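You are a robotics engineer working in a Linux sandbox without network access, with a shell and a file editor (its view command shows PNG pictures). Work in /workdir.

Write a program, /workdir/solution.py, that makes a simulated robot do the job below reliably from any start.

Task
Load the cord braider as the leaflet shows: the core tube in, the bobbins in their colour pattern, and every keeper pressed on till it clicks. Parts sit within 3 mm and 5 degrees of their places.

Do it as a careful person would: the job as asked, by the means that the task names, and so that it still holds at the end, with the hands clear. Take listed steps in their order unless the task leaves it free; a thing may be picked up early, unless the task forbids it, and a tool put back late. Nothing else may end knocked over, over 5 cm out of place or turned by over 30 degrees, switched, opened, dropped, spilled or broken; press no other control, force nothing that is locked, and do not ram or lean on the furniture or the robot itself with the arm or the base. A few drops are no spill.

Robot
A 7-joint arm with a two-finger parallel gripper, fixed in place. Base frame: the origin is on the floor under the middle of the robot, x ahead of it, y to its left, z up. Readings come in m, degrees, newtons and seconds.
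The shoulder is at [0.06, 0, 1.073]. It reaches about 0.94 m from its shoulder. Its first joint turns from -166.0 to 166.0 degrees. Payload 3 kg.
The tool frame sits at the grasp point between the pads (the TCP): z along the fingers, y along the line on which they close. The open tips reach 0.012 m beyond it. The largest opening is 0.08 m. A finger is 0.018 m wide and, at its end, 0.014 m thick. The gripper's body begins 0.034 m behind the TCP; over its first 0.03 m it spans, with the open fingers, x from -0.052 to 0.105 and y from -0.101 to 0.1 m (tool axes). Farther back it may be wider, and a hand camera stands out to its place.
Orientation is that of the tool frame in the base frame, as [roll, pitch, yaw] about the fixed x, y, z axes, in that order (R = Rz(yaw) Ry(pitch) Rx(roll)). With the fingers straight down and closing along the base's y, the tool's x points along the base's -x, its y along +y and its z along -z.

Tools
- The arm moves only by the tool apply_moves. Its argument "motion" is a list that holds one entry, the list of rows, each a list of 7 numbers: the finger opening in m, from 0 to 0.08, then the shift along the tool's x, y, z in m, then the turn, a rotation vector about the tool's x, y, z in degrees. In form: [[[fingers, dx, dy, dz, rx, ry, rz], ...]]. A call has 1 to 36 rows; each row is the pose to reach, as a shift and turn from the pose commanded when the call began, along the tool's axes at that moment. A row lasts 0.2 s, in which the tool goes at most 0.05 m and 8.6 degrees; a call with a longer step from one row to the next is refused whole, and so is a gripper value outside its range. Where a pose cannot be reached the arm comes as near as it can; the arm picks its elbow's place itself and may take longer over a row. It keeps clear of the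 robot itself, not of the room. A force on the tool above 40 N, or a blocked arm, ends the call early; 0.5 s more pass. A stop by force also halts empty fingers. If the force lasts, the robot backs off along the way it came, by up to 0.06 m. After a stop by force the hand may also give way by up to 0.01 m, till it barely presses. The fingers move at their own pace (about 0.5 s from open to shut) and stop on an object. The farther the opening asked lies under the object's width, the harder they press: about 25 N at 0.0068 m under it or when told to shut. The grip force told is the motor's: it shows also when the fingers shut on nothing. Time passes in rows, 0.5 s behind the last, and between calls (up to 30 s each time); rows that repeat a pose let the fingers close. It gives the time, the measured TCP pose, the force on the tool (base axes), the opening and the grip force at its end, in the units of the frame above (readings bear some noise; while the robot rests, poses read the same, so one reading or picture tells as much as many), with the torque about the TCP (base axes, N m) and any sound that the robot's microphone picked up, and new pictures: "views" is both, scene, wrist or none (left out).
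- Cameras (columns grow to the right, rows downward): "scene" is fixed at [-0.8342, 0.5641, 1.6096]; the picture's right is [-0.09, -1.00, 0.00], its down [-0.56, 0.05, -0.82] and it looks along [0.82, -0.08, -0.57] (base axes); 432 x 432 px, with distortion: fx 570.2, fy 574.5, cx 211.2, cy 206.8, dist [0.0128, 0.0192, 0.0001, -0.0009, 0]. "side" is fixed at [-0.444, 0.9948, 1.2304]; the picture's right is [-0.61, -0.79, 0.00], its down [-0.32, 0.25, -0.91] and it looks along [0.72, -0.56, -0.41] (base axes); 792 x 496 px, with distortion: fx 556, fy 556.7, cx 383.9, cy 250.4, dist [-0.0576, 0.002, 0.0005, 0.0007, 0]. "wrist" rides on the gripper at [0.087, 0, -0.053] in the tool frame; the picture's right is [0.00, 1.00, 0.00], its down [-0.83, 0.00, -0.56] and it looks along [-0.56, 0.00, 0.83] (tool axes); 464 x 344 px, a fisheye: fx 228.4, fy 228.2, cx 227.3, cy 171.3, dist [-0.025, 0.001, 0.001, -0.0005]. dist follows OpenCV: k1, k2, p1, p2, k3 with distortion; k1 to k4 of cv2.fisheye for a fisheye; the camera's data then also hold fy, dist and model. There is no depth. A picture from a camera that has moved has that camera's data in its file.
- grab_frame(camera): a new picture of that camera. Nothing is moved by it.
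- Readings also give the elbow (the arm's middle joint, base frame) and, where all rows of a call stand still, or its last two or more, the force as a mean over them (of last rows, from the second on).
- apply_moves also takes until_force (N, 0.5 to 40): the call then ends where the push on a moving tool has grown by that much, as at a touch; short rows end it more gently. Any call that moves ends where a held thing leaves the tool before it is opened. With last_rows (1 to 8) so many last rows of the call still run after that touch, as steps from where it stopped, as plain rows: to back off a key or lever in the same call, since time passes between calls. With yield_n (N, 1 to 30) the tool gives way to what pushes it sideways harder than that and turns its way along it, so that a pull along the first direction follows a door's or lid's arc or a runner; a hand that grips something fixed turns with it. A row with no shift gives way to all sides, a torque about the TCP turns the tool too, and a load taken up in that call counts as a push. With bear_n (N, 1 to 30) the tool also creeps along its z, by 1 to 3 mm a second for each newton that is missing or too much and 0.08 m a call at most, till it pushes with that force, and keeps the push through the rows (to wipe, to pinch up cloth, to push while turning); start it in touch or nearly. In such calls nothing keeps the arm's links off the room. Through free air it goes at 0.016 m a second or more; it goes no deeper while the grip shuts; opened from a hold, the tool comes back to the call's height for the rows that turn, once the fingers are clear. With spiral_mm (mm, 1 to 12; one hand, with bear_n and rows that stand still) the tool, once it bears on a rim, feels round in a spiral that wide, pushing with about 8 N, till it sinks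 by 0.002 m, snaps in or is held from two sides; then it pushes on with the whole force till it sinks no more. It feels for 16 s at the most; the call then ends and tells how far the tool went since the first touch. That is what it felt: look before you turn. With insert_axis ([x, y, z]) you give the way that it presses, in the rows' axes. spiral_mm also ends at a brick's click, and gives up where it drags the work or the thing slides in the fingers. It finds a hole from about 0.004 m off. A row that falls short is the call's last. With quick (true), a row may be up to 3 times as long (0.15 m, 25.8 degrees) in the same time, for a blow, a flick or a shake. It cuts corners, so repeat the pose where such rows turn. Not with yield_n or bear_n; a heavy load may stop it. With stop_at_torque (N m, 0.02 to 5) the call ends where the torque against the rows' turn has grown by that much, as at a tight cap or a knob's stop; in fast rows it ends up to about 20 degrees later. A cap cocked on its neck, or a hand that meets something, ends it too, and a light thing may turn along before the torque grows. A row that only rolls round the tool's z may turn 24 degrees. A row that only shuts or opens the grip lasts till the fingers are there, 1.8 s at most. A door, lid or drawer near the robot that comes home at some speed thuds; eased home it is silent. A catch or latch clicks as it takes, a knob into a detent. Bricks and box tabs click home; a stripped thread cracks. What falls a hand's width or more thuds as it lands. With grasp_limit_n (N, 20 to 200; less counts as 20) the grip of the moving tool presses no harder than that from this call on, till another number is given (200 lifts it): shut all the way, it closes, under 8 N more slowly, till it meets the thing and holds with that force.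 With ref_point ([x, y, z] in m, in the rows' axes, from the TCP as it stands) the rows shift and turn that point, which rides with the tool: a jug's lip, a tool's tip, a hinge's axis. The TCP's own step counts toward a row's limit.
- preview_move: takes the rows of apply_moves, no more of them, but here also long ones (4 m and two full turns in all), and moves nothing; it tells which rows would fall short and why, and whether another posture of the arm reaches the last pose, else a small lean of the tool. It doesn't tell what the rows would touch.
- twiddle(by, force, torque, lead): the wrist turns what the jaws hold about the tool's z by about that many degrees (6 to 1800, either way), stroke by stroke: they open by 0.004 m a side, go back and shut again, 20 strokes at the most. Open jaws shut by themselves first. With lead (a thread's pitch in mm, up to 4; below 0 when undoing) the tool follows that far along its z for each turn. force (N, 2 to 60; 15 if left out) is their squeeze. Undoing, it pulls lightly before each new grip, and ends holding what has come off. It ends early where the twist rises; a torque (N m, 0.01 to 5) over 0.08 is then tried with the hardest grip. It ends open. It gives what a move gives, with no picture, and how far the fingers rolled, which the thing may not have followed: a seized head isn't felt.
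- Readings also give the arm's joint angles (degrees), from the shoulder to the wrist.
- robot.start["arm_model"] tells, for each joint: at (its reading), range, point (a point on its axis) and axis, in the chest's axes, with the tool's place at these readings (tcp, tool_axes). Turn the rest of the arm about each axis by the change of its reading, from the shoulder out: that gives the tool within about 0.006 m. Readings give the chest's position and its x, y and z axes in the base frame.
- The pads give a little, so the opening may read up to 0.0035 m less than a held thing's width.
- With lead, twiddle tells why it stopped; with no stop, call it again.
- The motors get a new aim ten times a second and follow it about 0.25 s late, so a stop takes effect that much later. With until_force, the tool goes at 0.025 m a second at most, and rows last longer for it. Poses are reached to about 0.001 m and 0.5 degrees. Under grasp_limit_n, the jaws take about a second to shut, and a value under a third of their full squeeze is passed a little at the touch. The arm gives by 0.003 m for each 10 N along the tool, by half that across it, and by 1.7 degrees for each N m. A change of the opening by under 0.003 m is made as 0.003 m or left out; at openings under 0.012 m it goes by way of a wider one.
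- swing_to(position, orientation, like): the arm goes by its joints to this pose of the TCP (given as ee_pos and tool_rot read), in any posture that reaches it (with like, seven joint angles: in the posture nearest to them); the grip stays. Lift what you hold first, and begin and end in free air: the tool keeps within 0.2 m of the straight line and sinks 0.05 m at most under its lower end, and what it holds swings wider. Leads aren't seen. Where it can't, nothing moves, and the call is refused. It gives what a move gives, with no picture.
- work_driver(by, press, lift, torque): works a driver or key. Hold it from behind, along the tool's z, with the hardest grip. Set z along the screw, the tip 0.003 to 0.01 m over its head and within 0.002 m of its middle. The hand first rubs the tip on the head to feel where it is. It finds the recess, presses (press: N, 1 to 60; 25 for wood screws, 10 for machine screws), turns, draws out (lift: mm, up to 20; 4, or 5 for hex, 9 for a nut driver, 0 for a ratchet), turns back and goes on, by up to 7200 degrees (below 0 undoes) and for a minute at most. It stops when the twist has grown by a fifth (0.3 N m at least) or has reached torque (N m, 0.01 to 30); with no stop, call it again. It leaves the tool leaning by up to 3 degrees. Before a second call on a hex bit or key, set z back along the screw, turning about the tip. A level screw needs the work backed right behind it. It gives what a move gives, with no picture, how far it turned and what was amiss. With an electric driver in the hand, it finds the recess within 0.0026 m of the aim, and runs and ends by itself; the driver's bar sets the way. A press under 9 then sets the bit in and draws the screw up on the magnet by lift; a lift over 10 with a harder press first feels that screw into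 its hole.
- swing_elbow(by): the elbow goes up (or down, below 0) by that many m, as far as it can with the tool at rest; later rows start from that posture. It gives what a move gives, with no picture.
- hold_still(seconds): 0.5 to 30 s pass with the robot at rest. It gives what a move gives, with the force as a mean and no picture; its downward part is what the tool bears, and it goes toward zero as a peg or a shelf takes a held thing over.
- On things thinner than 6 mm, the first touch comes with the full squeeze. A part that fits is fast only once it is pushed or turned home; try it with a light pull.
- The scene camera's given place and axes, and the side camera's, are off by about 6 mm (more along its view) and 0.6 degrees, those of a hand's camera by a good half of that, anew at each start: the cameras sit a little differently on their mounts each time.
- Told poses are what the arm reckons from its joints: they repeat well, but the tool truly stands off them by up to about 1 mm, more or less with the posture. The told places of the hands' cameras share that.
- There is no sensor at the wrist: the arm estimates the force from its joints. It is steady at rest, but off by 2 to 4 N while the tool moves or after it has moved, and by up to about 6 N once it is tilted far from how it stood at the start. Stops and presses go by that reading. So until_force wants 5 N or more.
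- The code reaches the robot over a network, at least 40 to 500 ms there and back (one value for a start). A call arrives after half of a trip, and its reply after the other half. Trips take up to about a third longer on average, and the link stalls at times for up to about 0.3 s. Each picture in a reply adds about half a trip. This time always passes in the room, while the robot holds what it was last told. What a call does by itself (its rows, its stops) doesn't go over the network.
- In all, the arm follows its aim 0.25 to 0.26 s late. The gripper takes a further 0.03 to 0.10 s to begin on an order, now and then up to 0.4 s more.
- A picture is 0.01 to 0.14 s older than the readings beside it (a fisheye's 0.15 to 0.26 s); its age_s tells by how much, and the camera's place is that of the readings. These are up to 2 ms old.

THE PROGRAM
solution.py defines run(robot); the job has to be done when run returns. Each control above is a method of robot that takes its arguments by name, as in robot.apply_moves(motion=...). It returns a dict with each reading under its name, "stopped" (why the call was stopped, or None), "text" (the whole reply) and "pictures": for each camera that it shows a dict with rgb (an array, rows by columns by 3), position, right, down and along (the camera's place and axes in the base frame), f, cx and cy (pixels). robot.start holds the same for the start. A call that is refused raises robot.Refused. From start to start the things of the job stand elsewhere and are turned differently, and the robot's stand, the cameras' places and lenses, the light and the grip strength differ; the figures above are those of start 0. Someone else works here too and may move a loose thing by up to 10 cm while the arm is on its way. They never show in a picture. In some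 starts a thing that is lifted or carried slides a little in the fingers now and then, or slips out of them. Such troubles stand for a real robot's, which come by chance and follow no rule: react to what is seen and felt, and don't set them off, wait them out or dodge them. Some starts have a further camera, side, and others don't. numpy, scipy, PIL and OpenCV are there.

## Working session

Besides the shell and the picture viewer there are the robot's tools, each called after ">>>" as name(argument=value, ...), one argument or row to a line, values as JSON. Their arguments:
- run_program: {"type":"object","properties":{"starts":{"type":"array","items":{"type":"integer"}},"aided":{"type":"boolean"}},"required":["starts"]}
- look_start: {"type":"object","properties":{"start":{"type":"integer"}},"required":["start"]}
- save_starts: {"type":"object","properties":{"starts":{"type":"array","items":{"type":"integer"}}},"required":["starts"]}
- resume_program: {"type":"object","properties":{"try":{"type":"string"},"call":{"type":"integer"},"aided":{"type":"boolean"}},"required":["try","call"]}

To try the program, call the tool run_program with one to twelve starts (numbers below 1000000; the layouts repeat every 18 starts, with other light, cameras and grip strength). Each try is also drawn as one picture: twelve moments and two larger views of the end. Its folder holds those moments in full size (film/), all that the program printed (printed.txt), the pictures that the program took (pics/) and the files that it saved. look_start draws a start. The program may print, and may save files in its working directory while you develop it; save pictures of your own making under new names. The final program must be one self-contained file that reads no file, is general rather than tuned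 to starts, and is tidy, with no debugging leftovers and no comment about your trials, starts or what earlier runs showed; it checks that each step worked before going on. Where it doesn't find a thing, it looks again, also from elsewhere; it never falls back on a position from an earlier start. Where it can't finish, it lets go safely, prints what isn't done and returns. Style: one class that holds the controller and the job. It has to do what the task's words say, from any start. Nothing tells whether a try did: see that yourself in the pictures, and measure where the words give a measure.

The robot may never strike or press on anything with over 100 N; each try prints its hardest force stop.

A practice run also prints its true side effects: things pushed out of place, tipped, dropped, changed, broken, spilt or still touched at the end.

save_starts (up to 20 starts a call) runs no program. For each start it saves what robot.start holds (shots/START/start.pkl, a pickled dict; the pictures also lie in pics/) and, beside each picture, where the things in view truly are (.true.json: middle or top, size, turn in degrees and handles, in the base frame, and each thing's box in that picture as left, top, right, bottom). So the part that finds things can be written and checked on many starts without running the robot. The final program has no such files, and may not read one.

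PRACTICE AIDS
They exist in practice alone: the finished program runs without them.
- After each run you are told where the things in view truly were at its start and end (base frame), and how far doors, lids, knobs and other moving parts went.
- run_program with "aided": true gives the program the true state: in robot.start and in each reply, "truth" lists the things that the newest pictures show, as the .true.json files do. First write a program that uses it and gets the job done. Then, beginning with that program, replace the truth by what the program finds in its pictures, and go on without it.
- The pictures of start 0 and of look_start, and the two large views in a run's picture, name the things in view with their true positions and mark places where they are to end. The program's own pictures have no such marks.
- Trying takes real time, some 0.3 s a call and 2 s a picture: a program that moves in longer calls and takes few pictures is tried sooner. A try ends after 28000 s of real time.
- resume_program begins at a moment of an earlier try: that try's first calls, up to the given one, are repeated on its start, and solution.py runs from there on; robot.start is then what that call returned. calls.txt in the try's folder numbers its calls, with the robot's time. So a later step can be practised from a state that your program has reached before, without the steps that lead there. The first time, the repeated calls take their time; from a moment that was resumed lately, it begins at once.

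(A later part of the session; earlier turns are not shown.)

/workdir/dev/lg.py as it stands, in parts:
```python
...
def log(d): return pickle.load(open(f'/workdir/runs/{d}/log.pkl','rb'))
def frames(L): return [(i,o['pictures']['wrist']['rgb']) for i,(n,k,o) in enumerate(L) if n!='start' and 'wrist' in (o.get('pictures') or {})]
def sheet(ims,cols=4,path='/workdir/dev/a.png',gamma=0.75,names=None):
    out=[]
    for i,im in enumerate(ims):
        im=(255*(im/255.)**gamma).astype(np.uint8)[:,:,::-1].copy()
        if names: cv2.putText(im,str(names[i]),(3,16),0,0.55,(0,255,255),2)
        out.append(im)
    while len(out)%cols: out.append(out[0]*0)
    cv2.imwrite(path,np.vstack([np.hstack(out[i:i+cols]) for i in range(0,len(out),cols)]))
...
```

```bash
cd /workdir/dev; cat src/g_plan.py src/h_hand.py src/z_job.py
```

```text
    # Planning round obstacles

    def wall_points(self):
        """Tall columns wherever the bench gives way, on its far sides, to something unknown."""
        unknown = np.uint8((self.open_bench() == 0) & ~self.behind_sheet(self.floor, 0.02))
        unknown = cv2.morphologyEx(unknown, cv2.MORPH_OPEN, disc(0.04 / MAP_STEP))
        feet = self.floor[unknown > cv2.erode(unknown, disc(1))]
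        inward = (self.shoulder - feet)[:, :2]
        inward /= np.linalg.norm(inward, axis=1)[:, None]
        steps = feet[:, None, :2] + np.arange(0.02, 0.2, 0.02)[:, None] * inward[:, None]
        feet = feet[self.map_value(self.floor_seen, steps).mean(1) > 0.3]
        return (feet[:, None] + np.arange(0, 0.45, 0.025)[:, None] * UP).reshape(-1, 3)

    def obstacles(self, without=()):
        loose = [part_surface(part) for part in self.parts if all(part is not x for x in without)]
        return np.vstack([self.wall_points(), self.sheet_points(), *self.braider_solids(), *loose])

    def clearances(self, poses, opening, points, carried=False):
        """How far the hand, the wrist and a carried part stay off the points; -1 out of reach."""
        places, tools = poses[:, :3], tool_axes(poses[:, 3], poses[:, 4])
        fingers = tools[:, :, 2]
        flange = places - WRIST_BEHIND * fingers
        aside = np.cross(np.cross(fingers, self.shoulder - flange), fingers)
        aside /= np.linalg.norm(aside, axis=1)[:, None]
        wrists = flange + WRIST_ASIDE * aside
        clear = np.where(np.linalg.norm(wrists - self.shoulder, axis=1) < WRIST_REACH, 0.05, -1.0)
        boxes = hand_boxes(opening)
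        if carried:
            shape = part_points(self.held.kind, self.held.middle, self.held.axis)
            boxes = np.vstack([boxes, [[shape.min(0), shape.max(0)]]])
        middles, halves = boxes.mean(1), (boxes[:, 1] - boxes[:, 0]) / 2
        lowest = places[:, 2:] + tools[:, 2] @ middles.T - np.abs(tools[:, 2]) @ halves.T
        clear = np.minimum(clear, lowest[:, 4:].min(1) - self.bench)
        for i in np.flatnonzero(clear > 0):
            near = points[np.abs(points - places[i] + 0.1 * fingers[i]).max(1) < 0.24]
            local = np.float32((near - places[i]) @ tools[i])
            local = local[np.abs(local[:, :2]).max(1) < 0.14]
            beyond = np.abs(local[:, None] - np.float32(middles)) - np.float32(halves)
            hand = np.sqrt((np.maximum(beyond, 0) ** 2).sum(2).min(initial=1))
            hinge, forearm = np.cross(fingers[i], aside[i]), self.shoulder - wrists[i]
            balls = wrists[i] + np.array([-0.07 * hinge, 0 * hinge, 0.07 * hinge, 0.12 * forearm])
            high = near[near[:, 2] > wrists[i, 2] - 0.15]
            wrist = np.linalg.norm(high[:, None] - balls, axis=2).min(initial=1) - 0.062
            clear[i] = min(clear[i], hand, wrist)
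        return clear

    def ways_to(self, goal):
        """Routes up, across and down to the goal that keep clear, the lowest first."""
        start, points = self.pose(), self.obstacles()
        hanging = KINDS[self.held.kind].length if self.held else 0.012
        lowest = max(start[2], goal[2], self.bench + KINDS["tube"].length + 0.012 + hanging)
        for height in lowest + np.arange(0, 0.2, 0.025):
            first, last = raised(start, height - start[2]), raised(goal, height - goal[2])
            drawn_in = [self.from_polar(min(radius, 0.5), *rest)
                        for radius, *rest in map(self.polar, (first, last))]
            for across in ([first, last], [first, *drawn_in, last]):
                clear = self.clearances(self.route(across), max(self.grip, self.reading["opening"]),
                                        points, bool(self.held))
                if clear.min() > 0.012:
                    yield [*across, goal]

    def travel(self, goal):
        """Goes to the goal round everything known; tells whether it arrived."""
        for _, stops in zip(range(4), self.ways_to(goal)):
            if self.reachable(stops):
                return self.move(*stops) and self.settle(goal)
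        return False

    def all_twists(self, place, pitch):
        yaws = self.polar(np.array([*place, 0, 0]))[1] + TWISTS
        return np.array([[*place, yaw, pitch] for yaw in yaws])

    def grasps(self, part, without=()):
        """Ways to take a part, the best first: with room to spare, upright, and with little twist."""
        shape, points = KINDS[part.kind], self.obstacles([part, *without])
        points = points[np.linalg.norm(points - part.middle, axis=1) < 0.45]
        found = []
        for pitch in sorted(np.arange(-50.0, 51, 5), key=abs):
            handicap = 0.0001 * abs(pitch) + (0.001 if pitch else 0)
            if found and max(grasp.merit for grasp in found) > ROOM_WANTED - handicap:
                break
            tilt = np.radians(abs(pitch))
            height = max(part.middle[2] + shape.length / 2 - shape.grip_depth,
                         self.bench + 0.0035 + 0.012 * np.cos(tilt) + 0.009 * np.sin(tilt))
            poses = self.all_twists([*part.middle[:2], height], pitch)
            for gap, extra in ((0.012, 0), (0.007, 0.0015)):
                opening = 2 * shape.radius + gap
                room = self.clearances(poses, opening, points)
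                merit = (np.minimum(room, ROOM_WANTED) - handicap - extra
                         + 0.02 * np.minimum(room, 0.025) - 1e-6 * np.abs(TWISTS - 20))
                found += [Record(pose=pose, opening=opening, room=r, merit=m)
                          for pose, r, m in zip(poses, room, merit) if r > ROOM_NEEDED]
                if room.max() > ROOM_WANTED:
                    break
        return sorted(found, key=lambda grasp: -grasp.merit)

    def placings(self, middle):
        """Poses that stand the held part upright at this place and can let go, the best first."""
        held = self.held
        poses = self.all_twists(middle, np.degrees(np.arctan2(-held.axis[0], -held.axis[2])))
        poses[:, :3] -= tool_axes(poses[:, 3], poses[:, 4]) @ held.middle
        room = self.clearances(poses, self.release_opening(), self.obstacles())
        twisting = np.abs(TWISTS - self.polar(self.pose())[3])
        merit = np.minimum(room, ROOM_WANTED) - 1e-6 * twisting
        return [poses[i] for i in np.argsort(-merit) if room[i] > ROOM_NEEDED + 0.001]

    def free_spots(self):
        """Places on the open bench within easy reach, the roomiest and nearest first."""
        radius = np.linalg.norm((self.floor - self.shoulder)[..., :2], axis=2)
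        inland = cv2.erode(self.open_bench(), disc(0.07 / MAP_STEP)) > 0
        usable = inland & (radius > 0.36) & (radius < 0.68)
        spots = self.floor[::2, ::2][usable[::2, ::2]]
        room = cKDTree(self.obstacles()[:, :2]).query(spots[:, :2])[0]
        merit = np.minimum(room, 0.09) - 0.03 * np.linalg.norm(spots - self.pose()[:3], axis=1)
        return [spots[i] for i in np.argsort(-merit) if room[i] > 0.04]

    # Handling one part

    def held_in_room(self):
        place, axes = self.tool()
        return place + axes @ self.held.middle, axes @ self.held.axis

    def release_opening(self):
        return 2 * KINDS[self.held.kind].radius + 0.008

    def holding(self):
        """Whether the part is still between the jaws; if it is not, the hand knows it from now."""
        if self.held and abs(self.reading["opening"] - 2 * KINDS[self.held.kind].radius) > 0.004:
            self.note("lost", self.held.kind, self.reading["opening"], self.reading["stopped"])
            self.held = None
        return bool(self.held)

    def go_over(self, part):
        """Brings the open hand over a part as it will be taken; gives that grasp, or None."""
        self.grip = OPEN
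        grasps = self.grasps(part)
        for grasp in grasps[:2] + grasps[2::max(1, len(grasps) // 6)]:
            view = raised(grasp.pose, max(0.055, self.bench + 0.1 - grasp.pose[2]))
            if self.travel(view) and self.reachable([grasp.pose]):
                return grasp
        return None

    def pick(self, part):
        """Takes a part, after a last look at it and its neighbours; tells whether it is held."""
        for _ in range(3):
            grasp = self.go_over(part)
            if not grasp:
                return False
            planned = part.middle
            self.observe()
            if all(part is not known for known in self.parts):
                return False
            grasp.pose[:3] += part.middle - planned
            room = self.clearances(grasp.pose[None], grasp.opening, self.obstacles([part]))[0]
            self.note("over", part.kind, part.middle, grasp.pose[3:], "room", grasp.room, room, "moved", (part.middle - planned)[:2], "confirmed", part.picture == self.pictures, part.support)
            if (np.linalg.norm(part.middle - planned) < 0.01
                    and room > max(ROOM_NEEDED, min(grasp.room, ROOM_WANTED) - 0.002)):
                break
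        else:
            return False
        view, self.grip = self.pose(), grasp.opening
        self.move(raised(grasp.pose, view[2] - grasp.pose[2]))
        if (self.move(raised(grasp.pose, 0.02), until_force=TOUCH)
                and self.move(grasp.pose, until_force=TOUCH)):
            place, axes = self.tool()
            self.set_grip(0)
            self.held = Record(kind=part.kind, middle=(part.middle - place) @ axes * [1, 0, 1],
                               axis=part.axis @ axes)
        self.parts = [known for known in self.parts if known is not part]
        if not self.holding():
            self.note("missed", self.reading["stopped"])
            self.set_grip(grasp.opening + 0.004)
        self.move(raised(self.pose(), view[2] - self.pose()[2]))
        return self.holding()

    def check_hold(self):
        """Measures how the part sits between the jaws."""
        cam = self.developed(self.snapshot())
        _, axes = self.tool()
        fit = fit_outline(cam, self.held.kind, *self.held_in_room(),
                          axes.T * [[0.002], [0.001], [0.002]], 3 * axes[:, 1], reaches=(5, 3, 2))
        self.note("hold", self.held.kind, (fit.middle - self.held_in_room()[0]) @ axes, fit.axis @ axes - self.held.axis, fit.support, fit.seen)

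    def let_go(self, height):
        self.set_grip(self.release_opening())
        self.held = None
        self.move(raised(self.pose(), height))

    def put_down(self):
        """Stands the held part on a free spot of the bench."""
        kind = self.held.kind
        spots = self.free_spots()
        for spot in spots[:60:6]:
            middle = spot + KINDS[kind].length / 2 * UP
            for pose in self.placings(middle)[:1]:
                if self.travel(raised(pose, 0.075)):
                    self.move(raised(pose, 0.01), until_force=TOUCH)
                    self.move(raised(pose, -0.001), until_force=5)
                    self.let_go(0.08)
                    self.note("put down", kind, middle)
                    self.remember(Record(kind=kind, middle=middle, axis=UP, range=0.3, support=0))
                    self.observe()
                    return
                if not self.holding():
                    return
        raise Unfinished("no free spot was found to put a part down")

    def insert(self, seat):
        """Lowers the held part onto its spindle or into the bush; tells whether it went in."""
        poses = self.placings(seat.middle + seat.let_go * UP)
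        for pose in poses[:1] + poses[1::max(1, len(poses) // 4)]:
            hover = raised(pose, seat.depth + 0.006 - seat.let_go)
            if self.travel(hover) and self.reachable([pose]):
                break
            if not self.holding():
                return False
        else:
            return False
        self.check_hold()
        self.nudge(np.zeros(3))
        rest = self.force()
        ok = self.nudge(-0.012 * UP, rows=8)
        self.note("enter", ok, (self.pose() - raised(hover, -0.012))[:3], self.force() - rest)
        if not ok or self.pose()[2] > hover[2] - 0.009:
            self.move(hover)
            return False
        ok = self.move(pose, until_force=1.5 * TOUCH)
        self.note("seat", ok, (self.pose() - pose)[:3], self.force())
        return self.holding()

    def press(self, seat):
        """Presses a keeper home with the shut fingertips; tells whether it clicked."""
        before = self.clicks
        touch = seat.middle + (KINDS["keeper"].length / 2 + 0.0135) * UP
        over = np.array([*touch + 0.006 * UP, self.pose()[3], 0])
        self.move(raised(over, 0.02))
        self.set_grip(0)
        self.move(over)
        self.settle(over)
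        self.nudge(np.zeros(3))
        rest = self.force()
        self.nudge(-0.009 * UP, rows=8)
        log = []
        for _ in range(12):
            load = self.force() - rest
            clicked = self.clicks > before
            log.append((load.round(0).tolist(), round(self.pose()[2] - touch[2], 4), clicked))
            if not self.nudge(load * [1, 1, 0] * 0.00008 - 0.002 * UP, rows=2) or clicked:
                break
        self.note("press", self.clicks - before, log, round(self.pose()[2] - touch[2], 4), self.reading["stopped"])
        self.nudge(0.03 * UP, rows=3)
        return self.clicks > before

    # The job

    def note(self, *items):
        with open("notes.txt", "a") as f:
            print(getattr(self.robot, "calls", lambda: 0)(), *[np.round(x, 4) if isinstance(x, (float, np.ndarray)) else x for x in items], file=f)

    def seat(self, kind, index=None):
        """Where a part belongs, how deep it goes on or in, and how far above that it is let go."""
        half = KINDS[kind].length / 2
        if kind == "tube":
            foot, depth, let_go = self.centre + BUSH_FLOOR * UP, BUSH_TOP - BUSH_FLOOR, 0.002
        elif kind == "keeper":
            foot = self.spindle(index) + (SPINDLE_TOP - CARRIER_TOP - KEEPER_DEPTH) * UP
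            depth, let_go = KEEPER_DEPTH, 0.002
        else:
            foot, depth, let_go = self.spindle(index), SPINDLE_TOP - CARRIER_TOP, 0.001
        return Record(kind=kind, middle=foot + half * UP, axis=UP, depth=depth, let_go=let_go)

    def choose(self, kind):
        """The known part of this kind that is best taken next."""
        if not self.known(kind):
            raise Unfinished(f"no {kind} was found")
        best, best_merit = None, -1
        for part in sorted(self.known(kind), key=lambda p: np.linalg.norm(p.middle - self.centre)):
            for grasp in self.grasps(part)[:1]:
                if grasp.merit > best_merit:
                    best, best_merit = part, grasp.merit
            if best_merit > ROOM_WANTED - 0.001:
                break
        if not best:
            raise Unfinished(f"no {kind} can be reached")
        return best

    def mount(self, seat):
        for _ in range(6):
            if not self.pick(self.choose(seat.kind)):
                continue
            if self.insert(seat):
                self.let_go(0.03 if seat.kind == "keeper" else 0.07)
                self.mounted.append(seat)
                if seat.kind == "keeper":
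                    self.press(seat)
                else:
                    self.observe()
                return
            if self.holding():
                self.put_down()
        raise Unfinished(f"a {seat.kind} could not be put in")

    def prepare(self):
        self.find_braider()
        shots = self.calibration_shots()
        self.calibrate(shots)
        self.start_map(shots)
        for shot in shots + [self.find_leaflet()]:
            self.observe(shot)
        pattern = self.read_pattern()
        self.note("pattern", pattern, self.debug)
        for lookout in LOOKOUTS[:5]:
            self.lookout(*lookout)
        needed = ["tube", *pattern, *["keeper"] * 8]
        self.search(lambda: all(len(self.known(kind)) >= needed.count(kind) for kind in needed))
        self.note("parts", {kind: [p.sightings for p in self.known(kind)] for kind in KINDS})
        return pattern

    def run(self):
        try:
            pattern = self.prepare()
            self.mount(self.seat("tube"))
            for index in sorted(range(8), key=lambda i: pattern.count(pattern[i]) > 2):
                try:
                    self.mount(self.seat(pattern[index], index))
                except Unfinished as reason:
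                    print(reason)
            for index in range(8):
                self.mount(self.seat("keeper", index))
            self.grip = OPEN
            self.look_from(self.above(self.centre, self.centre[2] + 0.22, 0))
            print("done, clicks", self.clicks)
        except Unfinished as reason:
            print("Not done:", reason, len(self.mounted))


def run(robot):
    BraiderLoader(robot).run()
```

```bash
cd /workdir/dev; cat wrap.py; cat lg.py; cat mkdata.py; cat tdet.py; cat events.py; ls; ls /workdir /workdir/tries 2>/dev/null | head -60
```

```text
# ---- development logging ----
import pickle as _pickle, traceback as _tb, time as _time
_run = run


class _Log:
    def __init__(s, robot):
        s.r = robot; s.Refused = robot.Refused; s.start = robot.start; s.log = [('start', {}, dict(robot.start))]

    def calls(s):
        return len(s.log)

    def __getattr__(s, name):
        def call(**kw):
            try:
                o = getattr(s.r, name)(**kw)
            except s.Refused as e:
                s.log.append((name, kw, {'refused': str(e)})); raise
            s.log.append((name, kw, dict(o)))
            return o
        return call


def run(robot):
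    np.set_printoptions(suppress=True, linewidth=200)
    w = _Log(robot)
    try:
        _run(w)
    except Exception:
        print(_tb.format_exc())
    finally:
        print('cpu', round(_time.process_time(), 1), 'calls', len(w.log))
        _pickle.dump(w.log, open('log.pkl', 'wb'))
import sys; sys.path.insert(0,'/workdir/dev')
import pickle, glob, numpy as np, cv2
np.set_printoptions(suppress=True, linewidth=200)
def log(d): return pickle.load(open(f'/workdir/runs/{d}/log.pkl','rb'))
def frames(L): return [(i,o['pictures']['wrist']['rgb']) for i,(n,k,o) in enumerate(L) if n!='start' and 'wrist' in (o.get('pictures') or {})]
def sheet(ims,cols=4,path='/workdir/dev/a.png',gamma=0.75,names=None):
    out=[]
    for i,im in enumerate(ims):
        im=(255*(im/255.)**gamma).astype(np.uint8)[:,:,::-1].copy()
        if names: cv2.putText(im,str(names[i]),(3,16),0,0.55,(0,255,255),2)
        out.append(im)
    while len(out)%cols: out.append(out[0]*0)
    cv2.imwrite(path,np.vstack([np.hstack(out[i:i+cols]) for i in range(0,len(out),cols)]))
class Done(Exception): pass
class Replay:
    class Refused(Exception): pass
    def __init__(s,L,stop=None): s.L=L; s.i=1; s.start=L[0][2]; s.stop=stop or len(L)
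    def calls(s): return s.i
    def __getattr__(s,name):
        def call(**kw):
            if s.i>=s.stop: raise Done()
            n,k,o=s.L[s.i]
            if n!=name: raise Done(f'diverged at {s.i}: {n} vs {name}')
            s.i+=1
            if 'refused' in o: raise s.Refused(o['refused'])
            return o
        return call
def job(d):
    from core import BraiderLoader
    j=BraiderLoader(type('R',(),{'start':d['start']})); vars(j).update(d['job']); return j
KN={'red bobbin':'red','gold bobbin':'gold','white bobbin':'white','brass core tube':'tube','bobbin keeper':'keeper'}
# job state after the survey and all later shots (with truth) of the v1 logs
from lg import *
import core_v1 as C, os, sys
os.chdir('/tmp')
out={}
for d in sorted(os.path.basename(x) for x in glob.glob('/workdir/runs/013*'))+['012_start2']:
    L=log(d); r=Replay(L); j=C.BraiderLoader(r)
    try: j.prepare()
    except Done as e: print(d,'diverged',e); continue
    st={k:v for k,v in vars(j).items() if k in ('correction','centre','north','bench','bench_chroma','sheet','floor','floor_seen')}
    shots=[]
    for i,(n,k,o) in enumerate(L):
        if 'ee_pos' in o and n!='grab_frame': j.reading=o
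        if n=='grab_frame':
            s=C.told_camera(o['pictures']['wrist']); s.place,s.tool=j.tool(); s.eye=s.place+j.camera_offset@s.axes; s.opening=j.reading['opening']
            s.truth=o['truth']; s.i=i; s.gripping=j.reading['finger_force']>5 and s.opening>0.005; shots.append(s)
    start={k:v for k,v in L[0][2].items()}
    out[d]=dict(start=start,job=st,shots=shots); print(d,len(shots))
pickle.dump(out,open('/workdir/dev/data13.pkl','wb'))
from lg import *
import core as C, sys, time, collections
from multiprocessing import Pool
D=pickle.load(open(sys.argv[1] if len(sys.argv)>1 else 'data13.pkl','rb'))
def test(d):
    x=D[d]; j=job(x); j.floor_seen=j.floor_seen.copy(); out=[]; st=collections.Counter(); holes=[]; seated={}
    t0=time.process_time()
    for s in x['shots']:
        for t in s.truth:
            c=np.array(t['centre']); k=KN[t['name']]
            if np.linalg.norm((c-j.centre)[:2])<0.115 and c[2]<{'keeper':0.861,'tube':0.797}.get(k,0.825) and c[2]>0.78: seated[(k,*np.round(c[:2],2))]=C.Record(kind=k,middle=c,axis=C.UP)
        j.mounted=list(seated.values())
        if s.gripping: continue
        found=[]; det=j.detect
        j.detect=lambda cam:(found.extend(det(cam)),found)[1]
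        cam=j.observe(s); del j.detect
        T=[t for t in s.truth if t['centre'][2]<0.78]
        for p in found:
            if p.kind=='holder': continue
            m=[t for t in T if KN[t['name']]==p.kind and np.linalg.norm((t['centre']-p.middle)[:2])<0.015]
            po=int(C.posture(p.axis))
            if not m:
                if p.kind=='keeper' and po==0 and p.support>0.8: st['unlisted']+=1
                else: out.append(f'{s.i} false {p.kind} po{po} {np.round(p.middle,3)} r{p.range:.2f} s{p.support:.2f}')
                continue
            t=m[0]; t['hit']=s.i; tp=round(t['tilt']/90); err=np.linalg.norm((t['centre']-p.middle)[:2])
            if p.kind!='keeper' and tp==2: tp=0
            if p.kind!='keeper' and po==2: po=0
            if hasattr(p,'hole'): holes.append((tp,po,round(float(p.hole),2)))
            if tp!=po: out.append(f'{s.i} posture {p.kind} {po} true {tp} r{p.range:.2f} s{p.support:.2f}')
            elif tp==1: out.append(f'{s.i}   ok lying {p.kind} err {err*1e3:.1f} yaw {np.degrees(np.arctan2(p.axis[1],p.axis[0])):.0f} ({t["yaw"]}) r{p.range:.2f} s{p.support:.2f} {getattr(p,"hole","")}')
            else: st['ok']+=1
        for t in T:
            c=np.array(t['centre']); r=np.linalg.norm(c-cam.eye)
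            if t.get('hit')!=s.i and (r<0.2 or t['tilt']>45 and r<0.45) and (C.labels_at(cam,C.part_points(KN[t['name']],c))!=C.BLIND).mean()>0.95: out.append(f'{s.i} missed {t["name"]} tilt {t["tilt"]} r{r:.2f}')
    h=[v for tp,po,v in holes if tp==0]
    return d,dict(st),round((time.process_time()-t0)/len(x['shots']),2),(min(h) if h else None),out
if __name__=='__main__':
    for d,st,t,h,out in Pool(2).map(test,list(D)):
        print(d,st,'s/pic',t,'min closed',h)
        for o in out: print('    ',o)
from lg import *
import sys
from scipy.spatial.transform import Rotation
def events(d):
    L=log(d); known=[]; last=None; base=None
    for i,(n,k,o) in enumerate(L):
        T=o.get('truth')
        if not T or 'ee_pos' not in o: continue
        tcp=np.array(o['ee_pos']); R=Rotation.from_euler('xyz',o['tool_rot'],degrees=True).as_matrix()
        gripping=o['finger_force']>5 and o['opening']>0.008
        heldnow=False
        for t in T:
            c=np.array(t['centre']); nm=KN.get(t['name'],t['name'])
            if gripping and np.linalg.norm(c-tcp)<0.045 and abs(o['opening']-t['size'][0])<0.004:
                rel=(c-tcp)@R; heldnow=True
                if base is None: base=(rel,t['tilt'])
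                elif np.linalg.norm(rel-base[0])>0.0022 or abs(t['tilt']-base[1])>=3:
                    print('  ',i,round(o['t'],1),'slide',nm,np.round((rel-base[0])*1000,1),'tilt',t['tilt'],'z',c[2]); base=(rel,t['tilt'])
                continue
            if i==0 or not any(nm==a and np.linalg.norm(c-b)<0.004 for a,b in known):
                known.append((nm,c))
                seated=(abs(c[2]-0.822)<0.003 and nm!='keeper') or (nm=='keeper' and 0.857<c[2]<0.863) or (nm=='tube' and abs(c[2]-0.794)<0.003)
                if i>66 and not (seated and t['tilt']<4): print('  ',i,round(o['t'],1),'new place',nm,c,'tilt',t['tilt'],'tcp',np.round(tcp,3),'open',o['opening'])
        if not gripping: base=None
        if o.get('heard') and o['heard']!='snap': print('  ',i,'heard',o['heard'])
        if o.get('stopped') and 'changed by as much' not in o['stopped']: print('  ',i,round(o['t'],1),'stopped',o['stopped'][:110],np.round(tcp,3))
for d in sys.argv[1:]:
    print(d); events(d)
a.png
b.png
ba.pkl
ba.py
base.py
braiders.pkl
build.sh
cam.py
core.py
core_v1.py
data13.pkl
det.txt
events.py
exp1.py
findb.py
lg.py
m_scene_0.png
m_scene_1.png
m_side_0.png
m_side_1.png
m_side_2.png
m_wrist_0.png
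m_wrist_1.png
map.py
mkdata.py
mkshots.py
mont.py
plan0.py
sheet.py
shots.pkl
src
src_v1
t1.py
t10.py
t11.py
t12.py
t2.py
t3.py
t4.py
t5.py
t6.py
t7.py
t8.py
t9.py
tcrop.py
tdet.py
tr.py
v1.py
v2.py
v3.py
v4.py
v5.py
v6.py
wrap.py
/workdir:
__pycache__
dev
pics
runs
shots
solution.py
start0
```

View /workdir/start0/pics/000_side.png

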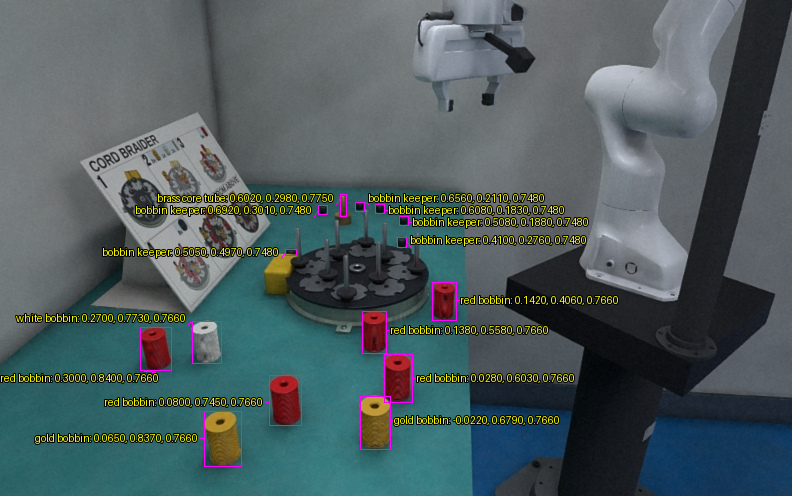

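```bash
cd /workdir/dev; ls ../runs; cat > t13.py <<'E'
from lg import *
L=log('013_start17'); F=frames(L)
ims=[f for i,f in F[10:14]]
sheet([cv2.resize(x,None,fx=1.6,fy=1.6,interpolation=cv2.INTER_CUBIC) for x in ims],2,names=[i for i,f in F[10:14]])
for i,(n,k,o) in enumerate(L[:4]): print(n,[k for k in o])
print(L[-1][2]['text'])
E
python3 t13.py
```

```text
002_start4
003_start0
005_start0
006_start0
007_start0
008_start0
009_start0
010_start0
011_start0
011_start1
011_start10
011_start11
011_start2
011_start3
011_start4
011_start5
011_start6
011_start7
011_start8
011_start9
012_start2
012_start7
013_start12
013_start13
013_start14
013_start15
013_start16
013_start17
013_start18
013_start19
013_start21
013_start22
013_start23
013_start24
start ['stopped', 'text', 't', 'ee_pos', 'tool_rot', 'wrist_force', 'torque', 'opening', 'finger_force', 'joint angles', 'elbow', 'chest position', 'chest axes', 'truth', 'pictures', 'arm_model']
apply_moves ['stopped', 'text', 't', 'ee_pos', 'tool_rot', 'wrist_force', 'torque', 'opening', 'finger_force', 'joint angles', 'elbow', "joints allow a turn about the tool's z of", 'chest position', 'chest axes', 'truth', 'pictures']
grab_frame ['stopped', 'text', 'taken', 'truth', 'pictures']
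apply_moves ['stopped', 'text', 't', 'ee_pos', 'tool_rot', 'wrist_force', 'torque', 'opening', 'finger_force', 'joint angles', 'elbow', "joints allow a turn about the tool's z of", 'chest position', 'chest axes', 'truth', 'pictures']
taken
```

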